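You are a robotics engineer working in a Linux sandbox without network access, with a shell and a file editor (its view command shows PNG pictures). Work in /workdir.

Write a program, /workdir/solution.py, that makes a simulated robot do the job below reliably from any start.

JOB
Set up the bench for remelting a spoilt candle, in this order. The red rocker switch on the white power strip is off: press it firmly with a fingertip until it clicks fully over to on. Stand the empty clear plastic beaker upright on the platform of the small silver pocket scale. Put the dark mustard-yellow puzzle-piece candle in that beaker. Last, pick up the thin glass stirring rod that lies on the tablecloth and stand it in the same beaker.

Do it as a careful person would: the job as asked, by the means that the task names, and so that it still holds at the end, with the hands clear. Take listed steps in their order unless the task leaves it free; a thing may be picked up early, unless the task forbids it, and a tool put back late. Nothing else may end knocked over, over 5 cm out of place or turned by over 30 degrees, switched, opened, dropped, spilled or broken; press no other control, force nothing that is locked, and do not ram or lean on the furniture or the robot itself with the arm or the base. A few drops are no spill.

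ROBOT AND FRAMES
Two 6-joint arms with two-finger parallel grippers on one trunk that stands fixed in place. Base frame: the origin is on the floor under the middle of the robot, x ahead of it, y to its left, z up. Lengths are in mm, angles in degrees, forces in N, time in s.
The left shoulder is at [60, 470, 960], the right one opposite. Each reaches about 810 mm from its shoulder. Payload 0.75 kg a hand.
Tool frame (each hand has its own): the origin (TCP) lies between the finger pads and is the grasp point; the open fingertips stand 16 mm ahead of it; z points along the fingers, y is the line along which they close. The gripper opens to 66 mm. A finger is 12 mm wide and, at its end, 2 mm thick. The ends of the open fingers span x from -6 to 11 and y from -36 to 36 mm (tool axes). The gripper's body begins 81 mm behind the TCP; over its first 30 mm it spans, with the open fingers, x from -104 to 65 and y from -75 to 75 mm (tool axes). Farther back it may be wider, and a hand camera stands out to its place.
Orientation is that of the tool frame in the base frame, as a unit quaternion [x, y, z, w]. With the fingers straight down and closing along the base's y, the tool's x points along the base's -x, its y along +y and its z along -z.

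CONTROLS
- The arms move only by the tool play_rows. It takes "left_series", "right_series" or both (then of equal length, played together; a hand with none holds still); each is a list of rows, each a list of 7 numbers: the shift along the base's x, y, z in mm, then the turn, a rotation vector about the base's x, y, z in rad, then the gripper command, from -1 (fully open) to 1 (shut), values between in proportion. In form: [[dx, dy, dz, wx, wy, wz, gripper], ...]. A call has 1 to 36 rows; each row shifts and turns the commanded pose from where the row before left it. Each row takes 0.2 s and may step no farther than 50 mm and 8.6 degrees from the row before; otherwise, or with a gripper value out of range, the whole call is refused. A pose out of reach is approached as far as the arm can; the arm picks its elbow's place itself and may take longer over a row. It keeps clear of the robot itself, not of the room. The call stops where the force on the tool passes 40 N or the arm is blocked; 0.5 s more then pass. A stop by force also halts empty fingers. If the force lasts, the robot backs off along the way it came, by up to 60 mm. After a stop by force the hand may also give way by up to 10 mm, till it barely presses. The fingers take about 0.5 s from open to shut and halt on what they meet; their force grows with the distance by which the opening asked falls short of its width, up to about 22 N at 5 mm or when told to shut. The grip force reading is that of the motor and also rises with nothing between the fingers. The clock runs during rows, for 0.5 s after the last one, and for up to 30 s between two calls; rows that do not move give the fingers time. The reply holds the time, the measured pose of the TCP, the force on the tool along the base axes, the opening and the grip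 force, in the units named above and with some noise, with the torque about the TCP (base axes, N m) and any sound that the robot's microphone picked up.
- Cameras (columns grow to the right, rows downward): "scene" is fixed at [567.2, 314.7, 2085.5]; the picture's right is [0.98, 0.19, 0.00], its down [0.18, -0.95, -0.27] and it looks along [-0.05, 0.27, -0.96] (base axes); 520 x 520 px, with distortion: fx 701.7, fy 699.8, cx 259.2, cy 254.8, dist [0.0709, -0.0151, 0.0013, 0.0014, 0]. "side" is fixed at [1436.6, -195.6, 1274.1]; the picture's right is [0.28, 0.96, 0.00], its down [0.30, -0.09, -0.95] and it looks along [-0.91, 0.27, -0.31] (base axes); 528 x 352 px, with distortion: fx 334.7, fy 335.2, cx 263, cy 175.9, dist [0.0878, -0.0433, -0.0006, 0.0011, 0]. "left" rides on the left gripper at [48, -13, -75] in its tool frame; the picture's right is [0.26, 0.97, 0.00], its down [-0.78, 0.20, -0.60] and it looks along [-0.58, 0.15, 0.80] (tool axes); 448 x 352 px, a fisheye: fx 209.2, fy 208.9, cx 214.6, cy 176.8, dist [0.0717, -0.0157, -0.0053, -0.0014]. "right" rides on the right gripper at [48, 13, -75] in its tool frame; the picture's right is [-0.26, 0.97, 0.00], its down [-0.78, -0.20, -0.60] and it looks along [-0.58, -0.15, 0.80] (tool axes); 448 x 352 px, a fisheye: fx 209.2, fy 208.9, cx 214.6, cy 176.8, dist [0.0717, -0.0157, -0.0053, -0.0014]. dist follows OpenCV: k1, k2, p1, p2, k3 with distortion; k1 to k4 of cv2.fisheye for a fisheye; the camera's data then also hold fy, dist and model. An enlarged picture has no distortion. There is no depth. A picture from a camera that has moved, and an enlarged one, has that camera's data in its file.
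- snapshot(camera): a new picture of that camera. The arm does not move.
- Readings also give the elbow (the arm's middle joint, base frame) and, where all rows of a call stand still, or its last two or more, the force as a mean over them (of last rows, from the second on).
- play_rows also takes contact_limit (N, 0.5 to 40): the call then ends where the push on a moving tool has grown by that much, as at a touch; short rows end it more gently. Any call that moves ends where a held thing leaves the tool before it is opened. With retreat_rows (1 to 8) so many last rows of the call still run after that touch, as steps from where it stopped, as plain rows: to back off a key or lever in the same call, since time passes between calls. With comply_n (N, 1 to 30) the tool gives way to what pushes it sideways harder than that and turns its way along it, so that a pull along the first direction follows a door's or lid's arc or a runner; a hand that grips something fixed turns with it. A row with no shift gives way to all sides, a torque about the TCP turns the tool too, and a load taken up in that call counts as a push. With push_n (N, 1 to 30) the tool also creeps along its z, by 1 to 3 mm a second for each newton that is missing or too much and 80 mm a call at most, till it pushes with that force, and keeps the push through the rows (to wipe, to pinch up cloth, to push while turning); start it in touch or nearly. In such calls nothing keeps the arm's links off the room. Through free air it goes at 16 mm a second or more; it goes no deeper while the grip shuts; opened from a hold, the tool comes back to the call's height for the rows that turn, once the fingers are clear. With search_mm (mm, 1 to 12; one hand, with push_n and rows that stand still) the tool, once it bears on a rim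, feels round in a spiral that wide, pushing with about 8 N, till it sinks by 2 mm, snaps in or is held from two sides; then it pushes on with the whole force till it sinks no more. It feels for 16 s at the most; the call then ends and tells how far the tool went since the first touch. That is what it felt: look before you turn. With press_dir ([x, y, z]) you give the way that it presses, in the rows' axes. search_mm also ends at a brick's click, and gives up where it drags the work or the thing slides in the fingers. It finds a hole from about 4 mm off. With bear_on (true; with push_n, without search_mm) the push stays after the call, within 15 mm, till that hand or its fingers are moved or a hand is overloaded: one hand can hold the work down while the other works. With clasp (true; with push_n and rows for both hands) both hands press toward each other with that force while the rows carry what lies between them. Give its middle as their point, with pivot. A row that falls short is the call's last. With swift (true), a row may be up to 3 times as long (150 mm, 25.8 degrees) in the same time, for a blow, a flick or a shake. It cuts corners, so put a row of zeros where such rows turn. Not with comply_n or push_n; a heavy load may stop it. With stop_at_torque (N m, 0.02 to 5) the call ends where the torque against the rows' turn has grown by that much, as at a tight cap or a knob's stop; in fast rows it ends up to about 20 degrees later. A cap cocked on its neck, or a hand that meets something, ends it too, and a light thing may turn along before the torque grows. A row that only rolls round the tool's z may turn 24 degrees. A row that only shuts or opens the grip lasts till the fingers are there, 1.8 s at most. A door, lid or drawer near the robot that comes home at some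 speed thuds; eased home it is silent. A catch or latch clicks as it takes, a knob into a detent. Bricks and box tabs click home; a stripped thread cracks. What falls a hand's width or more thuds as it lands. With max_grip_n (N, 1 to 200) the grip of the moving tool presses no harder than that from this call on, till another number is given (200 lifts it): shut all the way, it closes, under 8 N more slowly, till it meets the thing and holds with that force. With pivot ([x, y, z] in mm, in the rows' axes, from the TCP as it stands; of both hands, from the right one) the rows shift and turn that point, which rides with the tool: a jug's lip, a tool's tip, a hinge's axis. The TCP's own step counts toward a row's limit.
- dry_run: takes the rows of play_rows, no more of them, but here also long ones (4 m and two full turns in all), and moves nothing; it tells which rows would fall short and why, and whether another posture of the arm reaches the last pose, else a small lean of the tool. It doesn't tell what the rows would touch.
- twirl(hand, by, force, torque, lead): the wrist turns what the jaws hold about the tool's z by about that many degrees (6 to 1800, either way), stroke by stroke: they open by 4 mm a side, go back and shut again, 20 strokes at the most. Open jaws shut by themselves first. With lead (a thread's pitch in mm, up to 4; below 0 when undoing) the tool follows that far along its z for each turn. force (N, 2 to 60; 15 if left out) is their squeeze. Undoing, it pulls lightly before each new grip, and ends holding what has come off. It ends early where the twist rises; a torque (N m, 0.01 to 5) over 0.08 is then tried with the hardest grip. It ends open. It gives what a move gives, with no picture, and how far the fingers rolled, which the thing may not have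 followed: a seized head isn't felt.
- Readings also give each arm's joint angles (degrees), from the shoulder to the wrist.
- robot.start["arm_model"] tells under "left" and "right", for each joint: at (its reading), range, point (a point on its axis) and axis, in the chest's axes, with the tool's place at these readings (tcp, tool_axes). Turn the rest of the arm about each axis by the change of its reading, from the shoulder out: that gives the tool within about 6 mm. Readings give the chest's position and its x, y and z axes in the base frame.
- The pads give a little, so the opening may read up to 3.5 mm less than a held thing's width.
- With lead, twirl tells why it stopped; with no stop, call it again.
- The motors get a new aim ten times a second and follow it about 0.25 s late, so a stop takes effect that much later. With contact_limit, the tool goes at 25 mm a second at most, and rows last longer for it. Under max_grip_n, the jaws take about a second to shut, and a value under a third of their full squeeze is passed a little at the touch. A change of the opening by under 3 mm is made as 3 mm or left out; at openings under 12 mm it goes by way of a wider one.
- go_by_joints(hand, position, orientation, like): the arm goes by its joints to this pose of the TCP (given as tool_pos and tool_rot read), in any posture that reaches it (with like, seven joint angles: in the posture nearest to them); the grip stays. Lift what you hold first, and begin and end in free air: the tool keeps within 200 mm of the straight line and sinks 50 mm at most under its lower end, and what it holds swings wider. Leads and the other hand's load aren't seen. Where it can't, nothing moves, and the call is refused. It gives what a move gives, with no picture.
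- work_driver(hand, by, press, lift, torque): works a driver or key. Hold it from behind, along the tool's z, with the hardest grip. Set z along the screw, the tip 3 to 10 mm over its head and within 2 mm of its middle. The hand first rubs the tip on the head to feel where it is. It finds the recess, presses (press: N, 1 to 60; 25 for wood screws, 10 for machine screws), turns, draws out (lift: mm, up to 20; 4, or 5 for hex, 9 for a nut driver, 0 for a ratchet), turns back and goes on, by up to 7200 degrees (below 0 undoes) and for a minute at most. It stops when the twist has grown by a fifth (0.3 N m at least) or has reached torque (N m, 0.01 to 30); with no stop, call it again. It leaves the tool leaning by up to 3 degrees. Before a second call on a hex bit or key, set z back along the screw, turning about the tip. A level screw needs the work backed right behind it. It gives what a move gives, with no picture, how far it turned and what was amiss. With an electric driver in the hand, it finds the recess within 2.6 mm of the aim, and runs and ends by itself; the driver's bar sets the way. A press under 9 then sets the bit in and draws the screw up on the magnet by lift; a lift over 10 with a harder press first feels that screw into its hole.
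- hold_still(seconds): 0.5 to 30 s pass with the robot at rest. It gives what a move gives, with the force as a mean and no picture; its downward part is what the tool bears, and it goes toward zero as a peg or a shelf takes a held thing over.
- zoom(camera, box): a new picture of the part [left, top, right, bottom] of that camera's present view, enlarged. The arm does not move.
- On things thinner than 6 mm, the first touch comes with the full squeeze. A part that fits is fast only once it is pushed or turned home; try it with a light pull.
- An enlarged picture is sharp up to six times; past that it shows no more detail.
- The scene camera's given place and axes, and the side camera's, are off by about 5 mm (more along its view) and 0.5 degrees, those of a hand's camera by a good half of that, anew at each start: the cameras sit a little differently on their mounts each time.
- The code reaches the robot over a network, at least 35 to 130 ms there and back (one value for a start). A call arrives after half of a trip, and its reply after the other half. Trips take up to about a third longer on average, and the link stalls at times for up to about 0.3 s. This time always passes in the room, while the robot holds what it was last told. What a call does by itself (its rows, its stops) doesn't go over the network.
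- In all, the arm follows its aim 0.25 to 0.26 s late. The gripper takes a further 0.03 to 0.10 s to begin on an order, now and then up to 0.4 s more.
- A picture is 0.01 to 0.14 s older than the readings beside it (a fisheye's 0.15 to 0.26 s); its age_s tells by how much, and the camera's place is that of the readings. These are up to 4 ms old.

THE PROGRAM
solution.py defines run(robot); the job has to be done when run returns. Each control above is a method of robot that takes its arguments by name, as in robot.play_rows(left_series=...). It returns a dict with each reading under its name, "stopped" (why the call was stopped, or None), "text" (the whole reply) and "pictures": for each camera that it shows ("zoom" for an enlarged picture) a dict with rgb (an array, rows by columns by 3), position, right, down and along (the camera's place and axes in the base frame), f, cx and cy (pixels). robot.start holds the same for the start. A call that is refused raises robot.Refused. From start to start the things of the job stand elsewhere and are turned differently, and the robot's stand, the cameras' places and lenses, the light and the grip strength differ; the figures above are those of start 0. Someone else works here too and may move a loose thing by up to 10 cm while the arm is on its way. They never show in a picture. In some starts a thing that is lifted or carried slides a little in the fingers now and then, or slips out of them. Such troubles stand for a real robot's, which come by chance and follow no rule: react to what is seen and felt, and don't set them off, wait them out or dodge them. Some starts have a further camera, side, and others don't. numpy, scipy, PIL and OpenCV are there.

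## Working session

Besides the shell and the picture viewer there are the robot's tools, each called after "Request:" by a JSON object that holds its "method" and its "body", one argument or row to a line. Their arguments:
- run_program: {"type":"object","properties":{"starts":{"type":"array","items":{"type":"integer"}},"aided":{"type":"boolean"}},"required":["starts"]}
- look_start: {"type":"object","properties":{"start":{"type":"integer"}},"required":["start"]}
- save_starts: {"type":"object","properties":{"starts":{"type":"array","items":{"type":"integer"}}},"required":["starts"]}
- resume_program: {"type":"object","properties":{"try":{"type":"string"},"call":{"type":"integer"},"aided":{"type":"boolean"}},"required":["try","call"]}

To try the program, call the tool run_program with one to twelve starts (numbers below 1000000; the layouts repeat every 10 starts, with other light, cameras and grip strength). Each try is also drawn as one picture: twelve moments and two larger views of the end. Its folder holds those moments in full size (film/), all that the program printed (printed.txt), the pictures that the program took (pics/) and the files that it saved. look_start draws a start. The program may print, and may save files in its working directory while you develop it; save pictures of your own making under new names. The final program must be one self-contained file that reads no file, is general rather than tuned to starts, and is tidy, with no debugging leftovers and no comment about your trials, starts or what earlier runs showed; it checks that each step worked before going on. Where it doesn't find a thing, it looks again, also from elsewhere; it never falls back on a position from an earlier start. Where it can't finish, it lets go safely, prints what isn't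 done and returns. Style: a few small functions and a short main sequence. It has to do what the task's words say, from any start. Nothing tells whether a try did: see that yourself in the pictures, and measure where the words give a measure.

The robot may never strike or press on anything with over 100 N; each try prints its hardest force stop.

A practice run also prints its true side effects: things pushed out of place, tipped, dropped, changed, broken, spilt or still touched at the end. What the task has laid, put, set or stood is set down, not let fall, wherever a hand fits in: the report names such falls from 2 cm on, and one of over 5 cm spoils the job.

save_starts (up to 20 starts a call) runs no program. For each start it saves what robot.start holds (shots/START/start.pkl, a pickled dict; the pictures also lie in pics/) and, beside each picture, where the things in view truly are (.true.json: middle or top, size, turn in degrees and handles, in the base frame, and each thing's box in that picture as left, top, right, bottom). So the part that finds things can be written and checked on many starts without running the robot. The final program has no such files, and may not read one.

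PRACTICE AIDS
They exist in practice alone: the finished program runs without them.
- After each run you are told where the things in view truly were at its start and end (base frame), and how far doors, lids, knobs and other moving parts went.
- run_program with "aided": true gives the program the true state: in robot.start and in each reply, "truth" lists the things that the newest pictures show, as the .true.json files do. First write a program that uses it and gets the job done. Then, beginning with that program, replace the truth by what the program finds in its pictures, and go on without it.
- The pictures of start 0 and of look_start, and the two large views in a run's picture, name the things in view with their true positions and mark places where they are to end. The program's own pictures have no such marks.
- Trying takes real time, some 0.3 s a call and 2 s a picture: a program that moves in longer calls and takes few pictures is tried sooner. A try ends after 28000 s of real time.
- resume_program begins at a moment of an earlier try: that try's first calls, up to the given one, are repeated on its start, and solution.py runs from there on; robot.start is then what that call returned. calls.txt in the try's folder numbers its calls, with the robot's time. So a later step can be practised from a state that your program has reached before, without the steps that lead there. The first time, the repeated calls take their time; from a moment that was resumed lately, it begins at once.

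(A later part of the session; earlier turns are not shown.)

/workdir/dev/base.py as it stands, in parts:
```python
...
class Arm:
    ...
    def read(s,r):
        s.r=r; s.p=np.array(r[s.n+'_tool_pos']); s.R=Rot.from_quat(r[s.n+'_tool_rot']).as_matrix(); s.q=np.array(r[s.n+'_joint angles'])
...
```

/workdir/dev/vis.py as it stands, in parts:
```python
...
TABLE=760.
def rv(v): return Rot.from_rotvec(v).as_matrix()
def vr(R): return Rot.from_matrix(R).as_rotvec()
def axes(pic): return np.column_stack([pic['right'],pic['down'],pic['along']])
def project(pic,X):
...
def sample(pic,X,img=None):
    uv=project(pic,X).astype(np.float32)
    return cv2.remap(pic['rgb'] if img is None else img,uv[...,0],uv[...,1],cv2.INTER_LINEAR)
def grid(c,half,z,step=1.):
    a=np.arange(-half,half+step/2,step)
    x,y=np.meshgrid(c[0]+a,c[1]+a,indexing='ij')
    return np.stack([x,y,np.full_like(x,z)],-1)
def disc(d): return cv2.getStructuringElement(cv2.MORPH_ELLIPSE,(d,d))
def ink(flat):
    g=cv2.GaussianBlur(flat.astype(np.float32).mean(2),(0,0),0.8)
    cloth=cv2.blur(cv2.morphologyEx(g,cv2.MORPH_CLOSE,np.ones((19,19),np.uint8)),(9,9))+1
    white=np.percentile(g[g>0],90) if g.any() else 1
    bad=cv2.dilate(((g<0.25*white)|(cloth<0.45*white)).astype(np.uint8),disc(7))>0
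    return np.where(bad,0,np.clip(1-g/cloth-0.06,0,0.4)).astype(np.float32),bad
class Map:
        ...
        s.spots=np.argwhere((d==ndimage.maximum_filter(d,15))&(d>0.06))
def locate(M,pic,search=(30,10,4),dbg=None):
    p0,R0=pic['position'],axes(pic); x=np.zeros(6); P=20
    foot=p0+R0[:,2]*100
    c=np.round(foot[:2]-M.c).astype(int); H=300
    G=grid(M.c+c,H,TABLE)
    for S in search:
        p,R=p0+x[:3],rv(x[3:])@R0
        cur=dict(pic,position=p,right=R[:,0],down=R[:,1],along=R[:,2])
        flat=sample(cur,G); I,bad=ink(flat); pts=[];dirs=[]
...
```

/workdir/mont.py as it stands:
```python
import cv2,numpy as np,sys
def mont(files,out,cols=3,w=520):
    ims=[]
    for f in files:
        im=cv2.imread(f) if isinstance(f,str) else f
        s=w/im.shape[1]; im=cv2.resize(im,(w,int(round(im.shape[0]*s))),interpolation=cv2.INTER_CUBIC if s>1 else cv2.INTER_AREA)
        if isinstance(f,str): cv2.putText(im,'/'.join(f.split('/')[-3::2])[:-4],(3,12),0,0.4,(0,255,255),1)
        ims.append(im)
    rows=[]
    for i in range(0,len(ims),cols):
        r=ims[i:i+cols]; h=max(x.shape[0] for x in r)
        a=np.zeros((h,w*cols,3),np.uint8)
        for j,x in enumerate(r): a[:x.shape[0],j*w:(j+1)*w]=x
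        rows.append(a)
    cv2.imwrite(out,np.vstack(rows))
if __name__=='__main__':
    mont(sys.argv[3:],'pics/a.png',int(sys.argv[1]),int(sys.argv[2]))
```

Request:
{"method": "run_program", "body": {
  "starts": [1,2,8],
  "aided": true
}}

```text
start 1: the program ran to its end; ended at 46 s after 36 calls; force stops 0; side effects: none; picture: runs/007_start1/film.png
truly, at the start (base frame, mm): power strip switch middle [519.0, 263.0, 790.0], turned to -12.0 degrees (shut -12.0, open 12.0); plastic beaker middle [398.0, -105.0, 805.0], turned -34.0 degrees; scale platform top [504.0, 20.0, 777.0], turned -90.0 degrees; puzzle piece candle middle [312.0, -108.0, 782.0], turned 60.0 degrees; glass stirring rod middle [275.0, -20.0, 762.0], turned -90.0 degrees; wax beaker top [398.0, -105.0, 764.0], turned -34.0 degrees; tare key middle [440.0, 6.0, 775.0], slid to -0.0 (shut 0.0, open 2.0); scale power key middle [440.0, 34.0, 775.0], slid to -0.0 (shut 0.0, open 2.0); pocket scale middle [480.0, 20.0, 768.0], turned -90.0 degrees; paper tissue middle [573.0, -187.0, 762.0], its own corners [[595.0, -142.0, 760.0], [591.0, -141.0, 761.0], [590.0, -141.0, 761.0], [594.0, -143.0, 762.0]], 29% lying open; paper tissue middle [574.0, -202.0, 765.0], its own corners [[588.0, -154.0, 762.0], [584.0, -153.0, 762.0], [584.0, -154.0, 763.0], [588.0, -155.0, 764.0]], 28% lying open; paper tissue middle [581.0, -213.0, 767.0], its own corners [[585.0, -164.0, 766.0], [581.0, -164.0, 766.0], [581.0, -164.0, 767.0], [585.0, -164.0, 767.0]], 29% lying open; hot plate cord middle [538.0, 207.0, 749.0]; power strip middle [563.0, 263.0, 774.0], turned -90.0 degrees; hot plate plug middle [600.0, 263.0, 790.0], turned -90.0 degrees; wood slice coaster middle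 [664.0, -51.0, 765.0], turned -50.0 degrees
truly, at the end (base frame, mm): power strip switch middle [519.0, 263.0, 790.0], turned to -12.0 degrees (shut -12.0, open 12.0); plastic beaker middle [398.0, -105.0, 805.0], turned -34.0 degrees; scale platform top [504.0, 20.0, 777.0], turned -90.0 degrees; puzzle piece candle middle [312.0, -108.0, 782.0], turned 60.0 degrees; glass stirring rod middle [275.0, -20.0, 762.0], turned -90.0 degrees; wax beaker top [398.0, -105.0, 764.0], turned -34.0 degrees; empty tealight tin middle [649.0, 378.0, 870.0], turned -107.0 degrees
truly, parts that move: power strip switch turns from -12 (shut) to 12 (open) degrees: -12 at the start, -12 to -12 on the way, -12 at the end; tare key slides from 0 (shut) to 2 (open) mm: -0 at the start, -0 to -0 on the way, -0 at the end; scale power key slides from 0 (shut) to 2 (open) mm: -0 at the start, -0 to -0 on the way, -0 at the end; heat dial turns from 0 (shut) to 180 (open) degrees: 0 at the start, 0 to 0 on the way, 0 at the end
left t 2.5 cmd [ 270.  400. 1090.] err [ 3.3 -1.4  3.2] [-0.3  0.5  0.3] F [11.8, -4.5, 4.9] w 66.1 None
right t 5.3 cmd [ 270. -400. 1090.] err [2.7 2.2 5.1] [ 0.6  0.2 -0.1] F [10.7, 4.9, 6.0] w 66.1 None
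left t 10.3 cmd [380.  10. 960.] err [-1.2  2.8 -2.2] [-0.2  0.8  0.1] F [-14.9, 21.7, -6.0] w 66.1 None
left t 13.7 cmd [380.  10. 960.] err [-0.9  2.  -2. ] [ 0.4 -0.5  0.1] F [-8.9, 14.0, -3.3] w 66.1 None
left t 19.1 cmd [380.  10. 960.] err [-2.8  1.1 -1.2] [0.6 1.6 0.1] F [-9.3, 13.9, -2.5] w 25.8 None
left t 22.8 cmd [380.  10. 960.] err [-1.3  0.9 -9.4] [0.2 1.1 0. ] F [10.1, -14.6, 5.4] w 0.0 None
left t 26.7 cmd [ 270.  400. 1090.] err [ 2.4 -2.2  1.6] [-0.3  0.2  0. ] F [10.8, -5.3, 5.2] w 65.7 None
right t 30.1 cmd [ 380. -100.  960.] err [-1.4 -3.1  2.9] [ 0.3  0.9 -0.1] F [-11.2, -13.1, -3.3] w 66.1 None
right t 33.6 cmd [ 380. -100.  960.] err [-1.7 -1.7  3.7] [-0.4  1.9 -0.1] F [-4.4, -4.4, 1.7] w 66.1 None
right t 38.8 cmd [ 380. -100.  960.] err [-0.7 -1.3 -5.5] [-0.8  0.1  0.3] F [3.7, 3.9, -1.4] w 25.8 None
right t 42.2 cmd [ 380. -100.  960.] err [-2.7 -1.1 -4.6] [-0.1  1.4  0.2] F [-8.9, -7.8, -5.8] w 0.0 None
right t 45.6 cmd [ 270. -400. 1090.] err [1.9 2.3 3.7] [0.6 0.6 0.1] F [7.7, 4.5, 0.9] w 66.1 None

start 2: the program ran to its end; ended at 44 s after 36 calls; force stops 0; side effects: none; picture: runs/007_start2/film.png
truly, at the start (base frame, mm): power strip switch middle [519.0, 263.0, 790.0], turned to -12.0 degrees (shut -12.0, open 12.0); plastic beaker middle [473.0, -116.0, 805.0], turned 112.0 degrees; scale platform top [504.0, 20.0, 777.0], turned -90.0 degrees; puzzle piece candle middle [352.0, 81.0, 782.0], turned 2.0 degrees; glass stirring rod middle [275.0, -20.0, 762.0], turned -90.0 degrees; wax beaker top [473.0, -116.0, 764.0], turned 112.0 degrees; tare key middle [440.0, 6.0, 775.0], slid to -0.0 (shut 0.0, open 2.0); scale power key middle [440.0, 34.0, 775.0], slid to -0.0 (shut 0.0, open 2.0);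 pocket scale middle [480.0, 20.0, 768.0], turned -90.0 degrees; paper tissue middle [573.0, -187.0, 762.0], its own corners [[595.0, -142.0, 760.0], [591.0, -141.0, 761.0], [590.0, -141.0, 761.0], [594.0, -143.0, 762.0]], 29% lying open; paper tissue middle [574.0, -202.0, 765.0], its own corners [[588.0, -154.0, 762.0], [584.0, -153.0, 762.0], [584.0, -154.0, 763.0], [588.0, -155.0, 764.0]], 28% lying open; paper tissue middle [581.0, -213.0, 767.0], its own corners [[585.0, -164.0, 766.0], [581.0, -164.0, 766.0], [581.0, -164.0, 767.0], [585.0, -164.0, 767.0]], 29% lying open; wood slice coaster middle [664.0, -51.0, 765.0], turned -50.0 degrees; hot plate cord middle [538.0, 207.0, 749.0]; power strip middle [563.0, 263.0, 774.0], turned -90.0 degrees; hot plate plug middle [600.0, 263.0, 790.0], turned -90.0 degrees
truly, at the end (base frame, mm): power strip switch middle [519.0, 263.0, 790.0], turned to -12.0 degrees (shut -12.0, open 12.0); plastic beaker middle [473.0, -116.0, 805.0], turned 112.0 degrees; scale platform top [504.0, 20.0, 777.0], turned -90.0 degrees; puzzle piece candle middle [352.0, 81.0, 782.0], turned 2.0 degrees; glass stirring rod middle [275.0, -20.0, 762.0], turned -90.0 degrees; wax beaker top [473.0, -116.0, 764.0], turned 112.0 degrees; empty tealight tin middle [649.0, 378.0, 870.0], turned -107.0 degrees
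truly, parts that move: power strip switch turns from -12 (shut) to 12 (open) degrees: -12 at the start, -12 to -12 on the way, -12 at the end; tare key slides from 0 (shut) to 2 (open) mm: -0 at the start, -0 to -0 on the way, -0 at the end; scale power key slides from 0 (shut) to 2 (open) mm: -0 at the start, -0 to -0 on the way, -0 at the end; heat dial turns from 0 (shut) to 180 (open) degrees: 0 at the start, 0 to 0 on the way, 0 at the end
left t 2.4 cmd [ 270.  400. 1090.] err [ 3.2 -1.4  2.5] [-0.3  0.3  0.1] F [11.1, -5.2, 6.3] w 65.9 None
right t 5.3 cmd [ 270. -400. 1090.] err [2.7 1.2 5.5] [ 0.7  0.2 -0.1] F [10.8, 4.8, 6.9] w 65.9 None
left t 9.8 cmd [380.  10. 960.] err [-3.6  3.4 -0.1] [-0.3  1.   0.4] F [-14.1, 20.6, -6.3] w 65.9 None
left t 13.1 cmd [380.  10. 960.] err [-1.1  3.5 -0.7] [ 0.3 -0.3 -0. ] F [-1.0, 3.3, 0.8] w 65.9 None
left t 18.2 cmd [380.  10. 960.] err [-1.9  2.6 -0.9] [0.5 1.6 0.4] F [-14.2, 20.7, -5.7] w 25.9 None
left t 21.4 cmd [380.  10. 960.] err [-1.3  2.  -9.5] [ 0.6  1.2 -0.2] F [3.3, -3.4, 0.3] w 0.0 None
left t 25.3 cmd [ 270.  400. 1090.] err [ 2.2 -2.1  2.3] [-0.5  0.5  0.2] F [10.1, -5.1, 4.1] w 65.9 None
right t 28.7 cmd [ 380. -100.  960.] err [-0.7 -6.8  1.6] [ 0.4  1.1 -0.1] F [-11.4, -13.6, -2.5] w 65.9 None
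right t 32.0 cmd [ 380. -100.  960.] err [-1.1 -3.6  3.1] [-0.6  2.1 -0.2] F [-9.6, -12.1, -3.5] w 65.9 None
right t 37.1 cmd [ 380. -100.  960.] err [-0.1 -1.8 -5.2] [-0.8 -0.2 -0.1] F [2.6, 2.4, -1.7] w 25.9 None
right t 40.3 cmd [ 380. -100.  960.] err [-2.9 -2.2 -5.3] [-0.1  1.6  0.5] F [-6.1, -6.2, -5.7] w 0.0 None
right t 43.6 cmd [ 270. -400. 1090.] err [1.5 3.3 2.7] [0.7 0.  0.3] F [11.7, 5.0, 5.4] w 65.9 None

start 8: the program ran to its end; ended at 43 s after 36 calls; force stops 0; side effects: none; picture: runs/007_start8/film.png
truly, at the start (base frame, mm): power strip switch middle [519.0, 313.0, 790.0], turned to -12.0 degrees (shut -12.0, open 12.0); plastic beaker middle [447.0, -80.0, 805.0], turned -80.0 degrees; scale platform top [504.0, 70.0, 777.0], turned -90.0 degrees; puzzle piece candle middle [364.0, -68.0, 782.0], turned -173.0 degrees; glass stirring rod middle [275.0, 30.0, 762.0], turned -90.0 degrees; wax beaker top [447.0, -80.0, 764.0], turned -80.0 degrees; tare key middle [440.0, 56.0, 775.0], slid to -0.0 (shut 0.0, open 2.0); scale power key middle [440.0, 84.0, 775.0], slid to -0.0 (shut 0.0, open 2.0); pocket scale middle [480.0, 70.0, 768.0], turned -90.0 degrees; paper tissue middle [574.0, -152.0, 765.0], its own corners [[588.0, -104.0, 762.0], [584.0, -104.0, 762.0], [584.0, -104.0, 763.0], [588.0, -105.0, 764.0]], 28% lying open; paper tissue middle [573.0, -137.0, 762.0], its own corners [[595.0, -92.0, 760.0], [591.0, -91.0, 761.0], [590.0, -91.0, 761.0], [594.0, -93.0, 762.0]], 29% lying open; paper tissue middle [581.0, -164.0, 767.0], its own corners [[585.0, -114.0, 766.0], [581.0, -114.0, 766.0], [581.0, -114.0, 767.0], [585.0, -115.0, 767.0]], 29% lying open; hot plate cord middle [538.0, 257.0, 749.0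]; power strip middle [563.0, 313.0, 774.0], turned -90.0 degrees; wicked tealight tin middle [675.0, -118.0, 770.0], turned 126.0 degrees; hot plate plug middle [600.0, 313.0, 790.0], turned -90.0 degrees
truly, at the end (base frame, mm): power strip switch middle [519.0, 313.0, 790.0], turned to -12.0 degrees (shut -12.0, open 12.0); plastic beaker middle [447.0, -80.0, 805.0], turned -80.0 degrees; scale platform top [504.0, 70.0, 777.0], turned -90.0 degrees; puzzle piece candle middle [364.0, -68.0, 782.0], turned -173.0 degrees; glass stirring rod middle [275.0, 30.0, 762.0], turned -90.0 degrees; wax beaker top [447.0, -80.0, 764.0], turned -80.0 degrees; empty tealight tin middle [649.0, 428.0, 870.0], turned -107.0 degrees; power strip middle [563.0, 313.0, 774.0], turned -90.0 degrees
truly, parts that move: power strip switch turns from -12 (shut) to 12 (open) degrees: -12 at the start, -12 to -12 on the way, -12 at the end; tare key slides from 0 (shut) to 2 (open) mm: -0 at the start, -0 to -0 on the way, -0 at the end; scale power key slides from 0 (shut) to 2 (open) mm: -0 at the start, -0 to -0 on the way, -0 at the end; heat dial turns from 0 (shut) to 180 (open) degrees: 0 at the start, 0 to 0 on the way, 0 at the end
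left t 2.4 cmd [ 270.  400. 1090.] err [ 2.2 -1.1  2.9] [-0.2  0.1  0.1] F [10.3, -5.0, 6.3] w 66.1 None
right t 5.2 cmd [ 270. -400. 1090.] err [2.8 1.4 4.3] [0.5 0.3 0.1] F [10.4, 5.4, 4.8] w 66.1 None
left t 9.8 cmd [380.  10. 960.] err [-1.3  3.7 -3. ] [0.1 0.8 0.4] F [-13.5, 22.1, -5.6] w 66.1 None
left t 13.1 cmd [380.  10. 960.] err [-1.1  2.  -3.1] [ 0.5 -0.4  0.2] F [6.8, -9.3, 5.9] w 66.1 None
left t 18.1 cmd [380.  10. 960.] err [-3.   2.2 -2.9] [0.6 1.5 0.1] F [-10.9, 15.2, -4.0] w 25.8 None
left t 21.4 cmd [380.  10. 960.] err [-1.4  1.6 -9.8] [ 0.5  1.  -0.1] F [0.4, -0.7, -1.7] w 0.0 None
left t 25.2 cmd [ 270.  400. 1090.] err [ 1.6 -0.9  2.9] [-0.3  0.   0.2] F [9.6, -4.4, 5.2] w 66.1 None
right t 28.6 cmd [ 380. -100.  960.] err [-0.8 -2.9  3.6] [ 0.4  1.  -0.1] F [-10.1, -13.6, -4.1] w 66.1 None
right t 31.8 cmd [ 380. -100.  960.] err [-0.8 -2.1  2.2] [-0.5  2.  -0.1] F [-6.5, -8.6, -0.6] w 66.1 None
right t 36.9 cmd [ 380. -100.  960.] err [ 0.5 -1.8 -5.9] [-0.7  0.1  0.2] F [4.2, 4.2, -0.9] w 25.8 None
right t 40.1 cmd [ 380. -100.  960.] err [-1.7 -1.8 -4.5] [-0.1  1.5  0.4] F [-2.1, -1.3, -3.2] w 0.0 None
right t 43.4 cmd [ 270. -400. 1090.] err [2.9 1.4 3.5] [0.6 0.5 0.3] F [6.5, 4.8, 1.2] w 66.1 None
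```

```bash
cd /workdir; python3 - <<'E'
import pickle,cv2,numpy as np
from mont import mont
ims=[];z=[]
for s in (1,2,8):
    D=pickle.load(open(f'runs/007_start{s}/data.pkl','rb'))
    ims+=[p['rgb'][...,::-1].copy() for p in D['side']]
    if s==1: z=[cv2.convertScaleAbs(D['log'][i]['zoom']['rgb'][...,::-1].copy(),alpha=1.3) for i in (0,2,3)]
mont(ims+z,'pics/a.png',3,528)
E
```

```text
(no output)
```

View /workdir/pics/a.png

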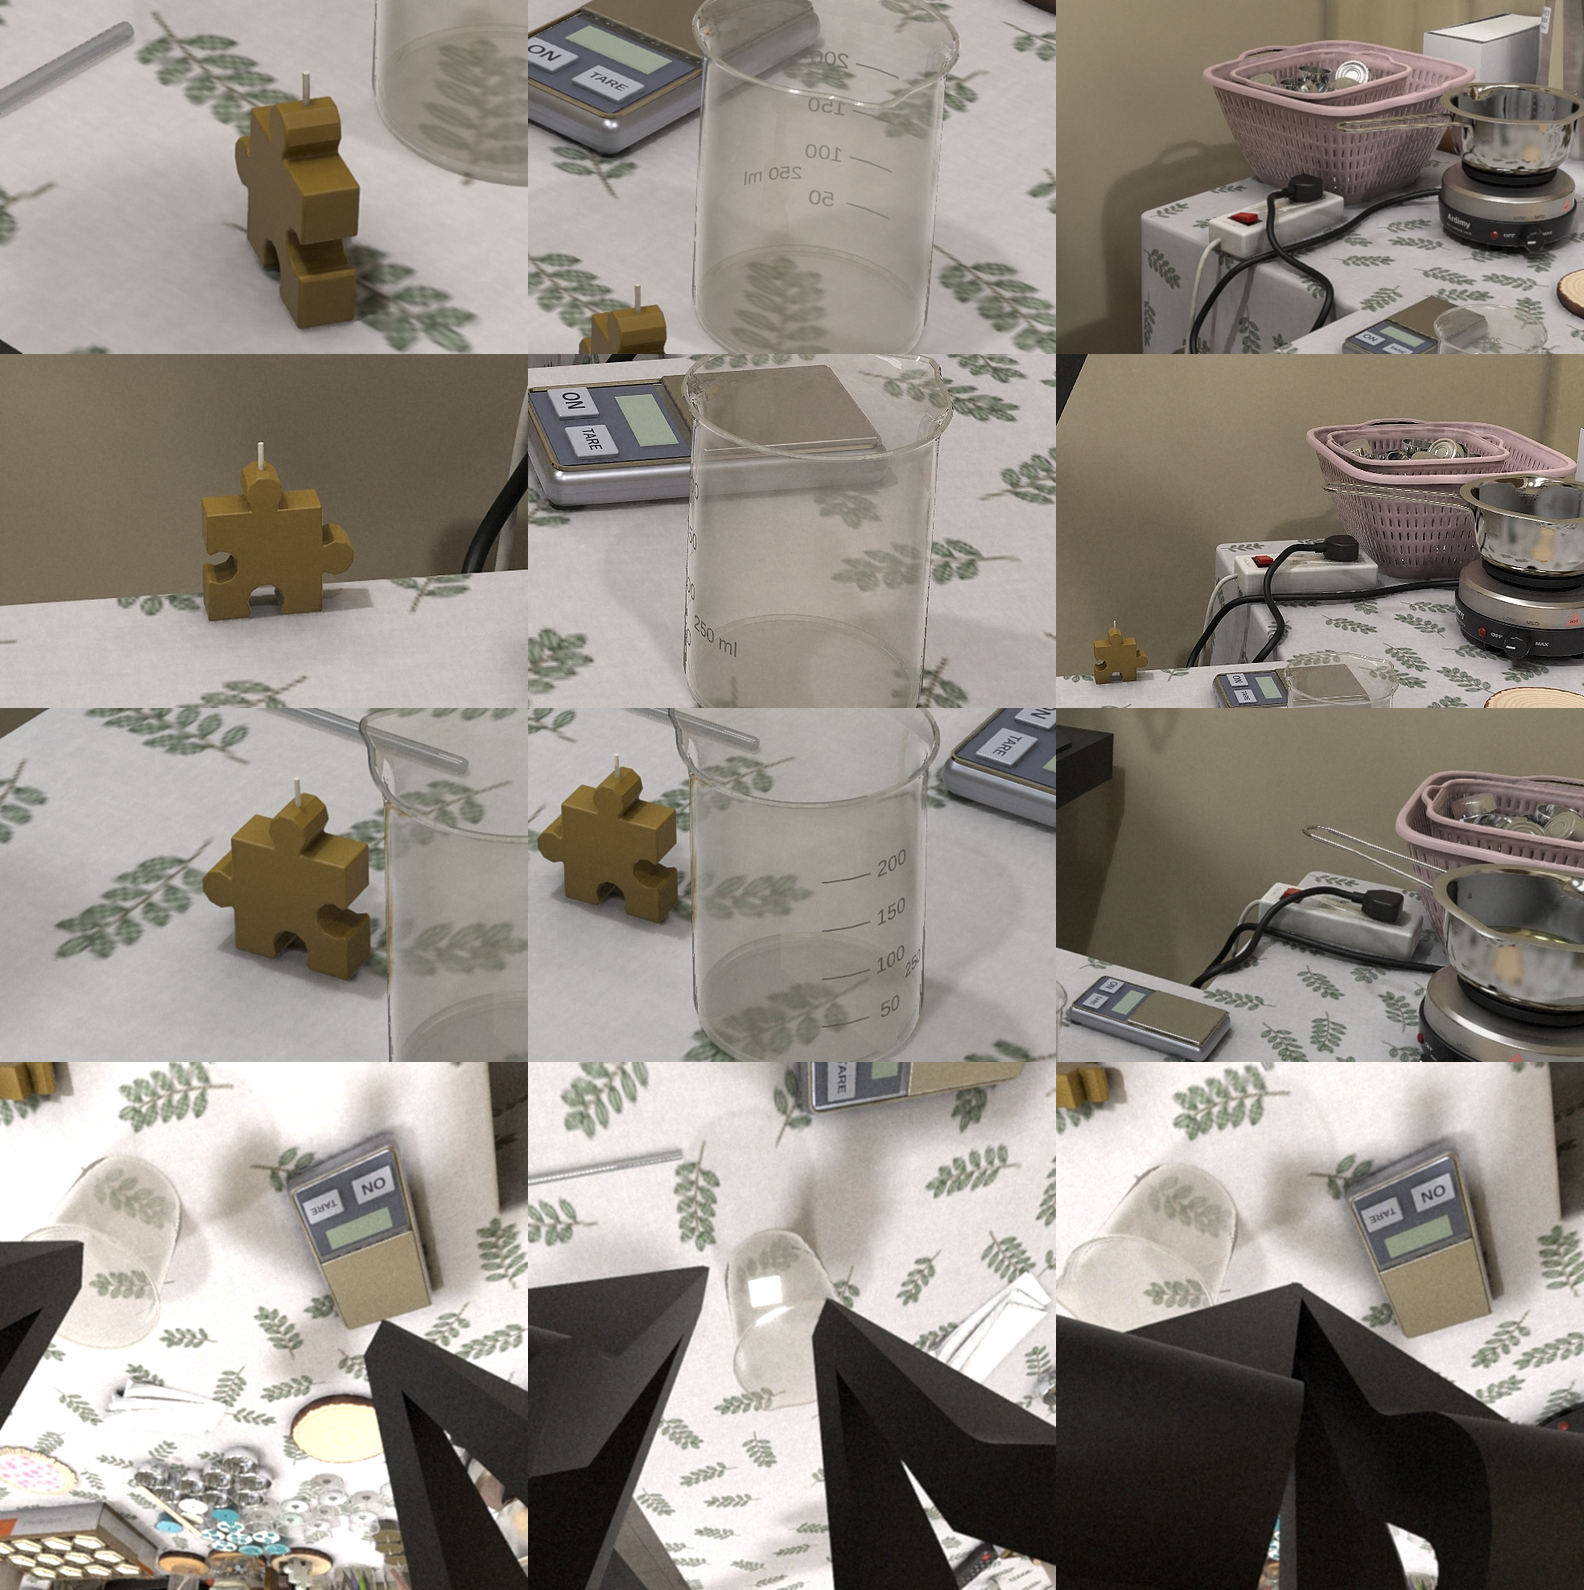

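```bash
cd /workdir; cat >> dev/vis.py <<'E'
def tip_corners(pic,p,R,width,C=(5.5,0,16)):
    gray=cv2.GaussianBlur(pic['rgb'].astype(np.float32).mean(2),(0,0),0.7)
    dark=cv2.morphologyEx((gray<0.33*np.percentile(gray,90)).astype(np.uint8),cv2.MORPH_OPEN,disc(3))
    labels=cv2.connectedComponents(dark)[1]
    out=[]
    for s in (-1,1):
        corner=np.array([C[0],s*(width/2+C[1]),C[2]])
        tip,inside,back=project(pic,p+(corner+np.array([[0,0,0],[4,s*9,-25],[-6,s*4,-6]]))@R.T)
        u,v=np.round(inside).astype(int)
        if not labels[v,u]: return None
        pts=np.argwhere(labels==labels[v,u])[:,::-1]
        pts=pts[np.linalg.norm(pts-tip,axis=1)<60]
        way=(tip-back)/np.linalg.norm(tip-back)
        h=pts@way
        out.append(pts[h>h.max()-0.7].mean(0)+way)
    return np.array(out)
E
cat > t5.py <<'E'
import pickle,sys,time; sys.path.insert(0,'dev')
from vis import *
from mont import mont
np.set_printoptions(precision=1,suppress=True,linewidth=170)
ims=[]
for s in (1,2,8):
  D=pickle.load(open(f'runs/007_start{s}/data.pkl','rb'))
  T={x['name']:x for x in D['start']['truth']}
  M=Map([D['scene']]+D['tiles'],T['scale platform']['top'])
  for n in('left','right'):
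    rows=[]
    for k,e in enumerate([e for e in D['log'] if e['n']==n]):
        r=e['r'];pic=e['pic'];z=e['zoom']
        p,R,ni,nt,med=locate(M,pic)
        P=np.array(r[n+'_tool_pos']);Rt=Rot.from_quat(r[n+'_tool_rot']).as_matrix()
        dR=R@np.linalg.inv(axes(pic)); Pt=p+dR@(P-pic['position'])
        rows.append((Pt-P,dR@Rt))
        if k<3:
            w=r[n+'_grip_width']; c=tip_corners(z,P,Rt,w)
            X=P+np.array([[5.5,-w/2,16],[5.5,w/2,16]])@Rt.T
            f=least_squares(lambda t:(project(z,X-Rt@t)-c).ravel(),np.zeros(3))
            print(s,n,k,'cam offset',f.x,f.fun,ni,'dR',np.degrees(vr(dR)),'dP',Pt-P-dR@Rt@f.x)
            im=z['rgb'][...,::-1].copy()
            for u in c: cv2.circle(im,tuple(np.round(u).astype(int).tolist()),5,(0,0,255),1)
            if k==0: ims.append(im)
    A=np.vstack([np.hstack([np.eye(3),R[:,:2]]) for _,R in rows]);b=np.concatenate([d for d,_ in rows])
    x=np.linalg.lstsq(A,b,rcond=None)[0];print('   by roll: offset',x[3:],'rest',x[:3],np.abs(A@x-b).max().round(1))
mont(ims,'pics/a.png',3,448)
E
python3 t5.py
```

```text
Traceback (most recent call last):
  File "/workdir/t5.py", line 21, in <module>
    f=least_squares(lambda t:(project(z,X-Rt@t)-c).ravel(),np.zeros(3))
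  File "/workdir/t5.py", line 21, in <lambda>
    f=least_squares(lambda t:(project(z,X-Rt@t)-c).ravel(),np.zeros(3))
                              ~~~~~~~~~~~~~~~~~^~
TypeError: unsupported operand type(s) for -: 'float' and 'NoneType'
```

View /workdir/pics/a.png

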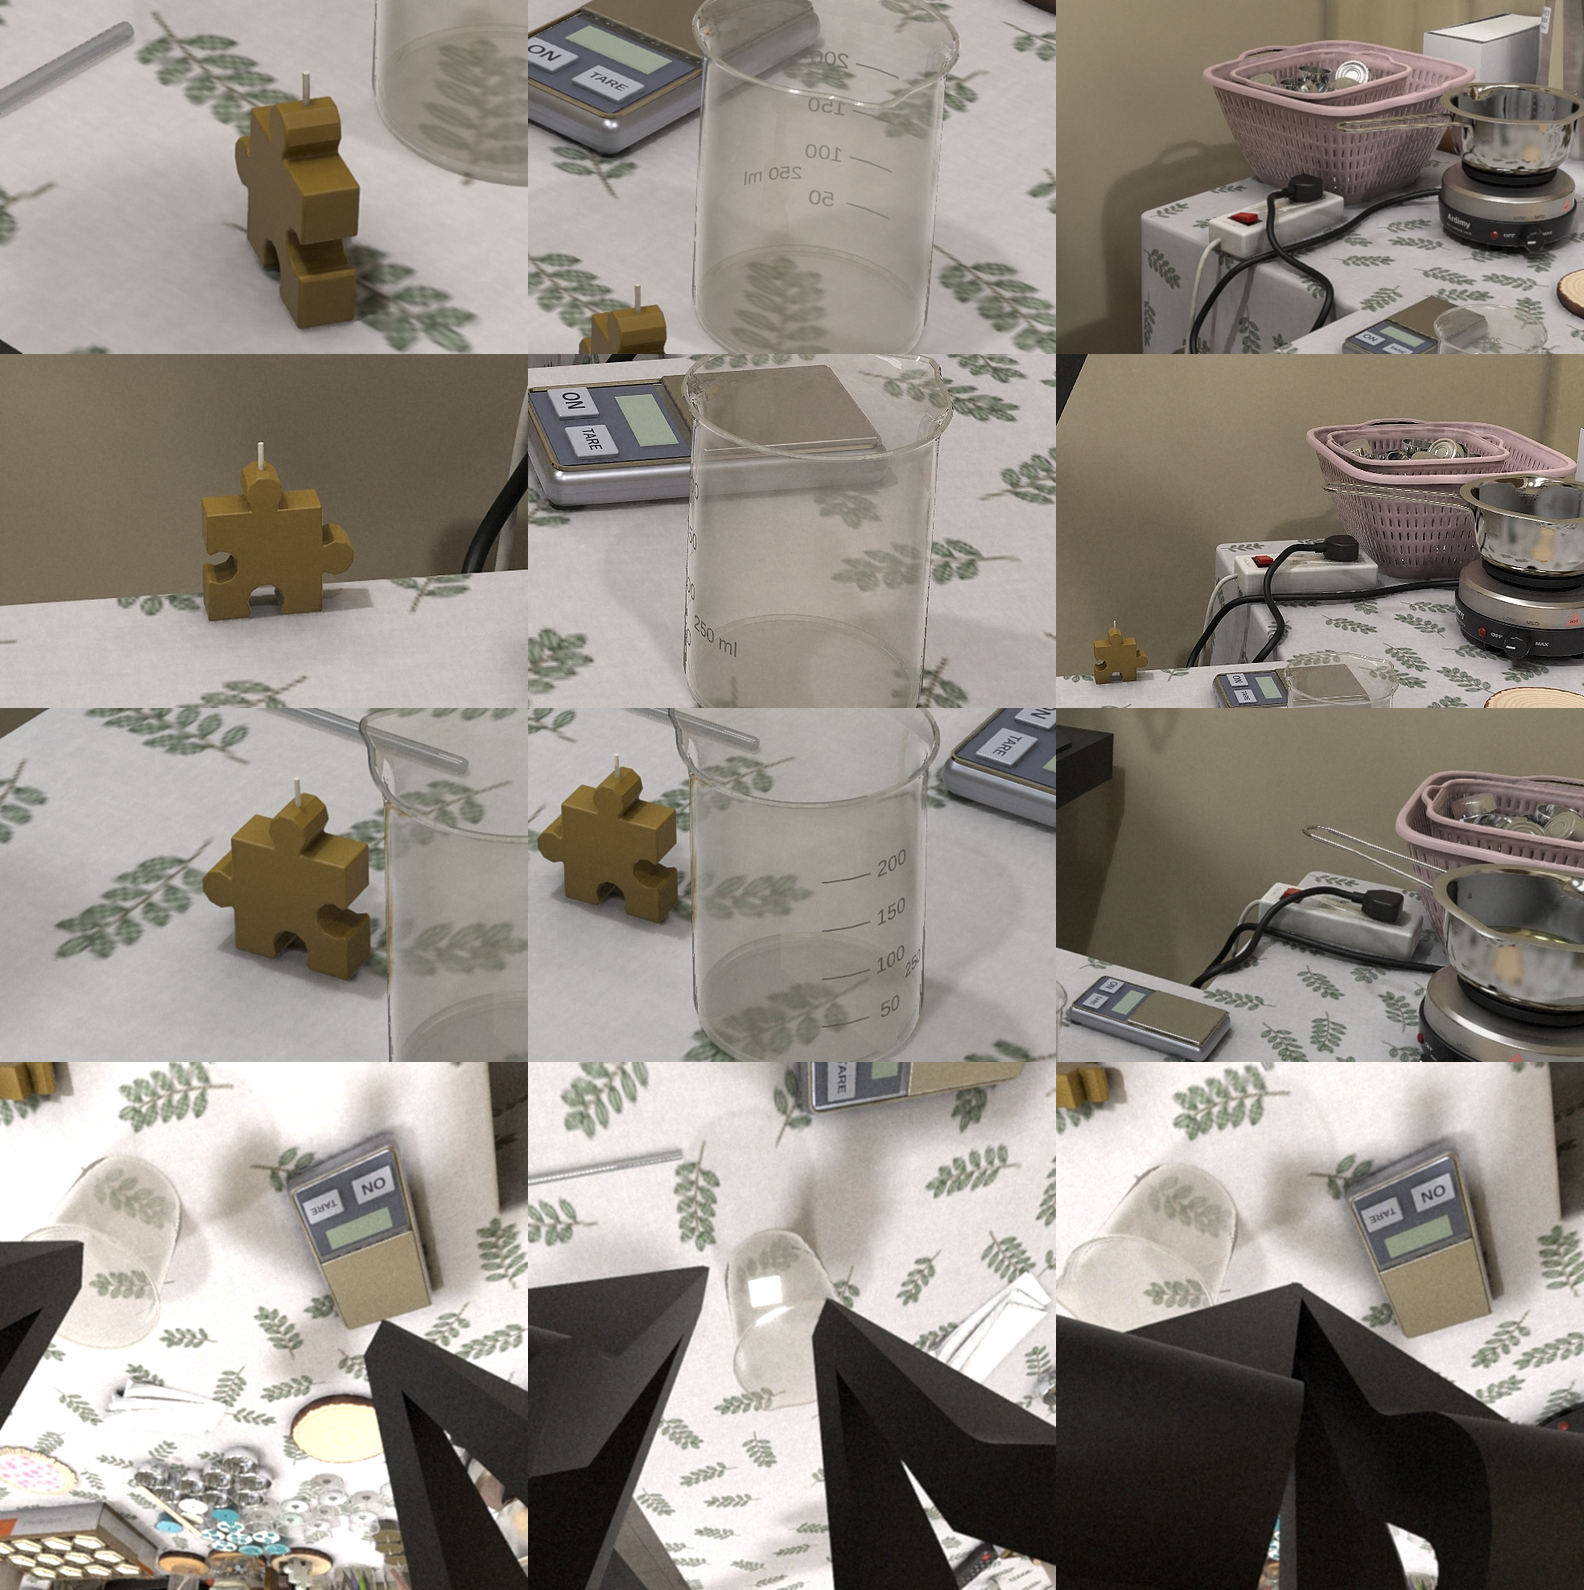

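```bash
cd /workdir; python3 - <<'E'
s=open('dev/vis.py').read()
s=s[:s.index('def tip_corners')]+'''def tip_corners(pic,p,R,width,C=(5.5,0,16)):
    gray=cv2.GaussianBlur(pic['rgb'].astype(np.float32).mean(2),(0,0),0.7)
    dark=cv2.morphologyEx((gray<0.33*np.percentile(gray,90)).astype(np.uint8),cv2.MORPH_OPEN,disc(3))
    out=[]
    for s in (-1,1):
        corner=np.array([C[0],s*(width/2+C[1]),C[2]])
        tip,back=project(pic,p+(corner+np.array([[0,0,0],[-6,s*4,-6]]))@R.T)
        near=cv2.circle(np.zeros_like(dark),tuple(int(v) for v in tip),50,1,-1)
        n,labels,stats,_=cv2.connectedComponentsWithStats(dark*near)
        if n<2: return None
        pts=np.argwhere(labels==1+stats[1:,4].argmax())[:,::-1]
        way=(tip-back)/np.linalg.norm(tip-back)
        h=pts@way
        out.append(pts[h>h.max()-0.7].mean(0)+way)
    return np.array(out)
'''
open('dev/vis.py','w').write(s)
E
python3 t5.py
```

```text
1 left 0 cam offset [-6.8  2.7  2.2] [-0.1  0.5  0.1 -0.6] 23 dR [-3.2 -1.6  3.6] dP [ 1.1 -7.5  0.9]
1 left 1 cam offset [-12.    1.3   5.5] [  2.7 -10.6  -3.   11.9] 21 dR [-3.3 -1.7  3.5] dP [ -4.7 -11.1   4.1]
1 left 2 cam offset [-8.2  1.9  5.9] [-0.1  0.3  0.1 -0.3] 18 dR [-3.2 -1.7  3.6] dP [ 4.2 -4.7  4.5]
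   by roll: offset [-4.5  2.2] rest [ 3.4 -9.1 -0.7] 0.3
1 right 0 cam offset [-5.1 -0.3  4.6] [-0.1 -0.2  0.   0.2] 23 dR [-4.  -3.4  4.1] dP [11.1  0.1 -2.5]
1 right 1 cam offset [-5.9 -0.4  4. ] [-0.  -0.1  0.   0.1] 21 dR [-4.  -2.8  4. ] dP [14.4 -1.2 -3. ]
1 right 2 cam offset [-6.2 -1.5  6.9] [-0.1 -0.2  0.   0.2] 22 dR [-4.5 -3.6  4.1] dP [10.2  4.1 -0.1]Traceback (most recent call last):
  File "/workdir/t5.py", line 14, in <module>
    p,R,ni,nt,med=locate(M,pic)
    ^^^^^^^^^^^^^
TypeError: cannot unpack non-iterable NoneType object
```

```bash
cd /workdir; cat > t6.py <<'E'
import pickle,sys,time; sys.path.insert(0,'dev')
from vis import *
from mont import mont
ims=[]
D=pickle.load(open(f'runs/007_start1/data.pkl','rb'))
for e in [D['log'][i] for i in (0,1,2,4,5,6)]:
    n=e['n'];r=e['r'];z=e['zoom']
    P=np.array(r[n+'_tool_pos']);Rt=Rot.from_quat(r[n+'_tool_rot']).as_matrix();w=r[n+'_grip_width']
    c=tip_corners(z,P,Rt,w)
    im=cv2.resize(z['rgb'][...,::-1],None,fx=2,fy=2)
    for u in c: cv2.circle(im,tuple(np.round(2*u).astype(int).tolist()),6,(0,0,255),1)
    for u in project(z,P+np.array([[a*5.5,b*w/2,16] for a in(-1,1) for b in(-1,1)])@Rt.T): cv2.circle(im,tuple(np.round(2*u).astype(int).tolist()),4,(0,255,0),-1)
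    ims.append(im[200:650])
ims.append(D['log'][7]['pic']['rgb'][...,::-1])
mont(ims,'pics/a.png',3,560)
E
python3 t6.py
```

```text
(no output)
```

View /workdir/pics/a.png

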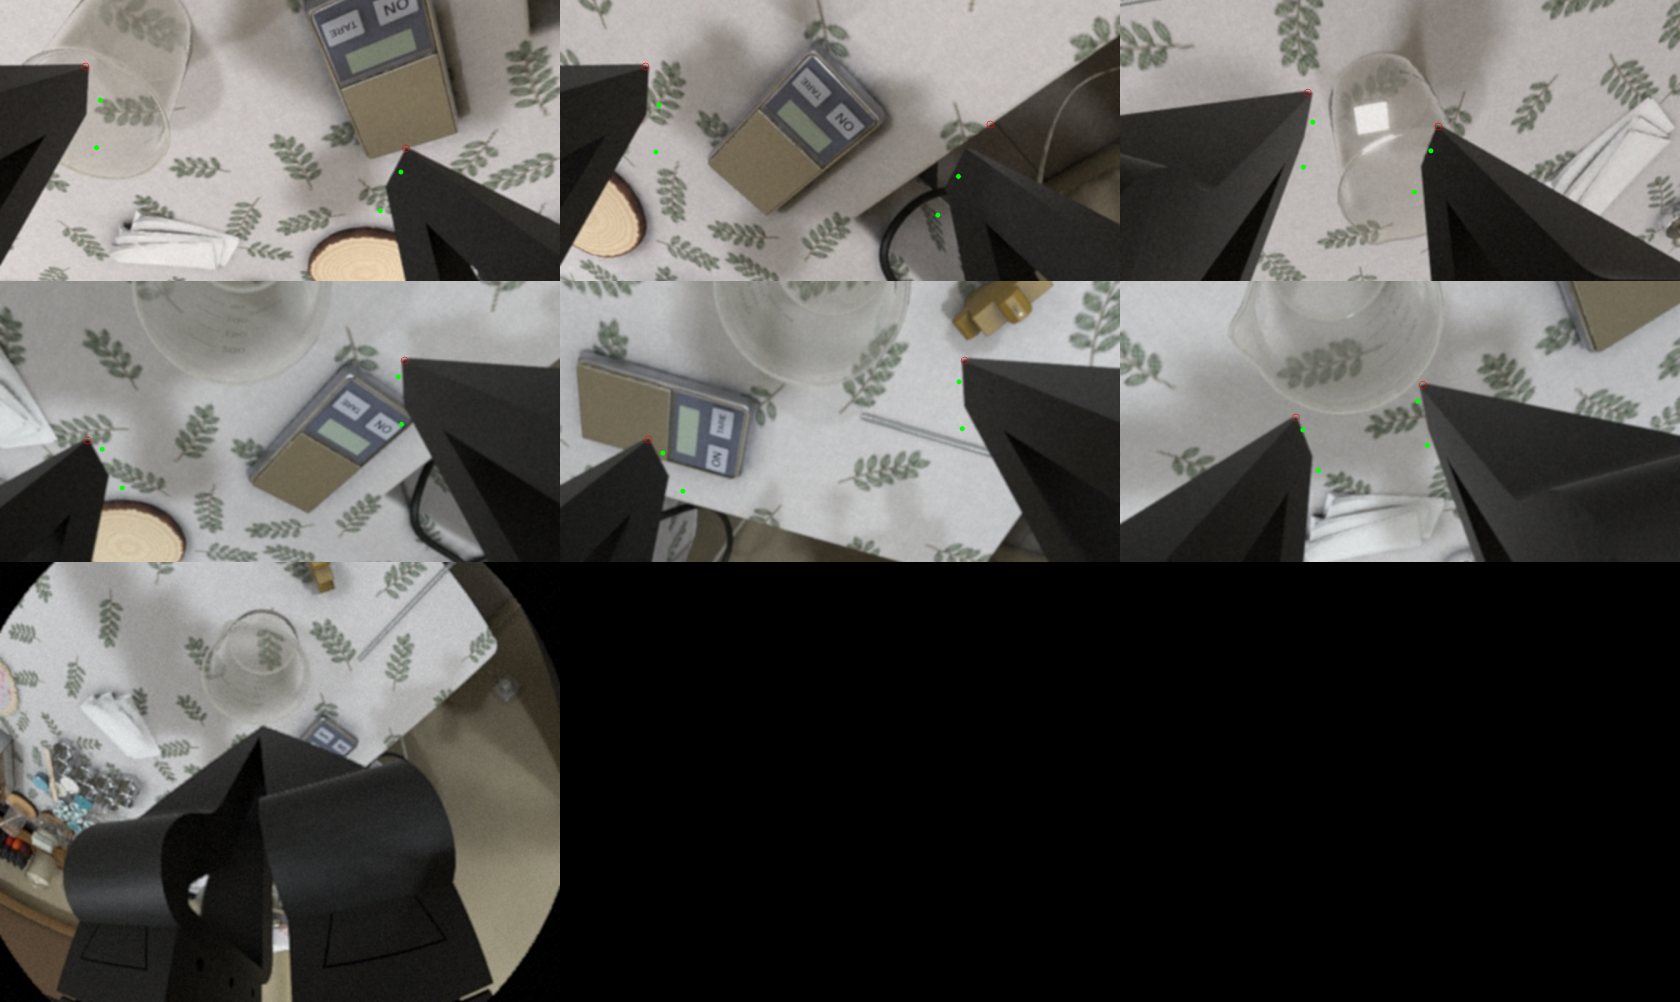

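```bash
cd /workdir; python3 - <<'E'
s=open('dev/vis.py').read()
a=s.index('def locate');b=s.index('def tip_corners')
s=s[:a]+'''def moved(pic,p,R):
    return dict(pic,position=p,right=R[:,0],down=R[:,1],along=R[:,2])
def unit(v): return v/np.linalg.norm(v,axis=-1,keepdims=True)
def matches(M,pic,S,blur):
    P,H=22,330
    p=pic['position']
    c=np.round((p+pic['along']*100)[:2]-M.c).astype(int)
    G=grid(M.c+c,H,TABLE)
    I,bad=ink(sample(pic,G)); I=cv2.GaussianBlur(I,(0,0),blur); K=cv2.GaussianBlur(M.ink,(0,0),blur)
    pts,seen=[],[]
    for i,j in M.spots:
        a,b=i-M.half-c[0]+H,j-M.half-c[1]+H
        if min(a,b,2*H-a,2*H-b)<P+S or min(i,j,2*M.half-i,2*M.half-j)<P: continue
        if np.linalg.norm(G[a,b]-p)>3.2*(p[2]-TABLE): continue
        sc=cv2.matchTemplate(I[a-P-S:a+P+S+1,b-P-S:b+P+S+1],K[i-P:i+P+1,j-P:j+P+1],cv2.TM_CCOEFF_NORMED)
        u,v=np.unravel_index(sc.argmax(),sc.shape)
        if sc[u,v]<0.65 or min(u,v)==0 or max(u,v)==2*S: continue
        sub=lambda l,m,r:(l-r)/(2*(l-2*m+r)-1e-9)
        pts.append(G[a,b]); seen.append(G[a,b]+[u-S+sub(*sc[u-1:u+2,v]),v-S+sub(*sc[u,v-1:v+2]),0]-p)
    return np.reshape(pts,(-1,3)),unit(np.reshape(seen,(-1,3)))@axes(pic)
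def locate(M,pic,search=((55,2.5),(12,1.2),(5,0.5))):
    p0,R0=pic['position'],axes(pic); x=np.zeros(6)
    for S,blur in search:
        pts,dirs=matches(M,moved(pic,p0+x[:3],rv(x[3:])@R0),S,blur)
        if len(pts)<5: return None
        res=lambda x:unit((pts-p0-x[:3])@(rv(x[3:])@R0))-dirs
        if S>20:
            want,got=unit(pts-p0),dirs@R0.T
            guesses=[np.r_[0,0,0,Rot.align_vectors(want[[i,j]],got[[i,j]])[0].as_rotvec()] for i in range(len(pts)) for j in range(i)]
            x=min(guesses,key=lambda x:np.minimum(np.linalg.norm(res(x),axis=1),0.05).sum()+np.linalg.norm(x)*0.1)
        for scale in ((0.02,0.008) if S>20 else (0.008,0.003)):
            x=least_squares(lambda x:np.r_[res(x).ravel()/scale,x[:3]/40,x[3:]/0.3],x,loss='cauchy',x_scale=[100]*3+[1]*3).x
    e=np.linalg.norm(res(x),axis=1)
    return p0+x[:3],rv(x[3:])@R0,int((e<0.005).sum()),len(e),np.median(e)
'''+s[b:]
open('dev/vis.py','w').write(s)
E
cat > t5.py <<'E'
import pickle,sys,time; sys.path.insert(0,'dev')
from vis import *
np.set_printoptions(precision=1,suppress=True,linewidth=170)
for s in (1,2,8):
  D=pickle.load(open(f'runs/007_start{s}/data.pkl','rb'))
  T={x['name']:x for x in D['start']['truth']}
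  M=Map([D['scene']]+D['tiles'],T['scale platform']['top'])
  for n in('left','right'):
    rows=[];obs=[];N=[]
    for k,e in enumerate([e for e in D['log'] if e['n']==n]):
        r=e['r'];pic=e['pic'];z=e['zoom']
        t=time.time();p,R,ni,nt,med=locate(M,pic);N.append((ni,nt,round(time.time()-t,2)))
        P=np.array(r[n+'_tool_pos']);Rt=Rot.from_quat(r[n+'_tool_rot']).as_matrix()
        dR=R@np.linalg.inv(axes(pic)); Pt=p+dR@(P-pic['position'])
        rows.append((Pt-P,dR@Rt))
        if k in(0,2):
            w=r[n+'_grip_width']; obs.append((z,P,Rt,w,tip_corners(z,P,Rt,w)))
    f=least_squares(lambda t:np.concatenate([(project(z,P+(np.array([[5.5,-w/2-t[3],16],[5.5,w/2+t[3],16]])-t[:3])@Rt.T)-c).ravel() for z,P,Rt,w,c in obs]),np.zeros(4))
    A=np.vstack([np.hstack([np.eye(3),R[:,:2]]) for _,R in rows]);b=np.concatenate([d for d,_ in rows])
    x=np.linalg.lstsq(A,b,rcond=None)[0];print(s,n,'tips',f.x,np.abs(f.fun).max().round(1),'roll',x[3:],'rest',x[:3],np.abs(A@x-b).max().round(1),np.degrees(vr(dR)),N)
E
python3 t5.py; python3 t4.py 006_start6 | cut -c1-140 | awk 'NR%3==0'
```

```text
1 left tips [-6.   1.8  0.2  0.9] 2.6 roll [-4.5  2. ] rest [ 3.  -8.9 -0.8] 0.3 [-3.2 -1.8  3.6] [(24, 24, 0.27), (22, 22, 0.27), (18, 18, 0.23), (19, 19, 0.23)]
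1 right tips [-4.1 -0.4  2.3  0.8] 1.7 roll [-2.7  0.2] rest [14.   1.6 -6.7] 0.2 [-3.9 -3.3  4.2] [(20, 20, 0.27), (21, 22, 0.24), (21, 21, 0.29), (13, 13, 0.29)]
2 left tips [-3.6  1.7 -0.5  0.6] 2.8 roll [-1.6  1.5] rest [6.2 0.7 0.2] 0.2 [-0.8  0.3  1.9] [(23, 24, 0.25), (22, 22, 0.23), (16, 18, 0.24), (18, 18, 0.23)]
2 right tips [-3.8  0.9  1.2  0.7] 1.4 roll [-2.   1.2] rest [ 6.1  0.8 -3.1] 0.2 [-0.5 -0.3  1.3] [(21, 21, 0.25), (21, 21, 0.23), (27, 27, 0.28), (14, 14, 0.27)]
8 left tips [-11.9  -1.4   8.4  -3.7] 12.3 roll [-2.2 -1.7] rest [1.1 4.8 7.7] 0.5 [-0.9  0.1 -4.1] [(27, 28, 0.29), (22, 22, 0.28), (22, 22, 0.27), (22, 22, 0.3)]
8 right tips [-8.4 -1.5  4.3  0.7] 1.4 roll [-5.8 -0.3] rest [ 0.9  8.2 -0.9] 1.3 [ 2.5 -1.1  2.9] [(25, 25, 0.37), (19, 19, 0.32), (22, 23, 0.32), (17, 17, 0.3)]
1 l power  [566.4 413.4 895.1] dTCP [ 8.1 -6.9 -1.1] dR [-0.9  3.2 -0.4] tool [1.3 3.1 0.3] 5 5 0.0008 0.34s
4 l plasti [427.1  32.6 929.3] dTCP [14.4 -1.7  0.4] dR [ 1.7  2.8 -0.8] tool [1.1 3.1 0.8] 22 22 0.0006 0.33s
7 l plasti [426.3  31.1 898.5] dTCP [10.4 -4.6  1.2] dR [ 1.7  2.8 -0.7] tool [3.2 0.7 0.6] 18 18 0.0011 0.23s
10 l pocket [439.9  56.2 873.8] dTCP [13.2 -3.9  0.5] dR [ 1.5  3.  -0.7] tool [2.1 2.5 0.7] 21 21 0.0008 0.26s
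13 l puzzle [406.1  -9.5 869.6] dTCP [ 9.  -2.5  1.4] dR [ 1.7  2.6 -0.7] tool [ 2.9 -1.2  0.6] 11 11 0.0013 0.22s
16 left fail
19 left fail
22 r plasti [428.1  25.9 899. ] dTCP [ 5.1 -3.4 -1.5] dR [-2.4 -5.4  1.8] tool [ 5.2  1.5 -3.1] 15 16 0.0012 0.22s
25 r puzzle [403.5 -54.8 878.8] dTCP [ 7.7 -5.7 -2. ] dR [-2.7 -5.2  2.9] tool [ 5.8 -1.2 -2.7] 22 22 0.0011 0.23s
28 r glass  [330.  123.3 927.9] dTCP [ 1.9 -3.2 -1.3] dR [-1.4 -5.7  1.4] tool [ 4.7 -1.1 -3.7] 10 10 0.0005 0.23s
31 r glass  [330.  125.3 885.2] dTCP [ 1.8 -0.8 -0.9] dR [-1.  -5.9  2.4] tool [ 0.9 -4.4 -4.6] 14 14 0.0007 0.21s
```

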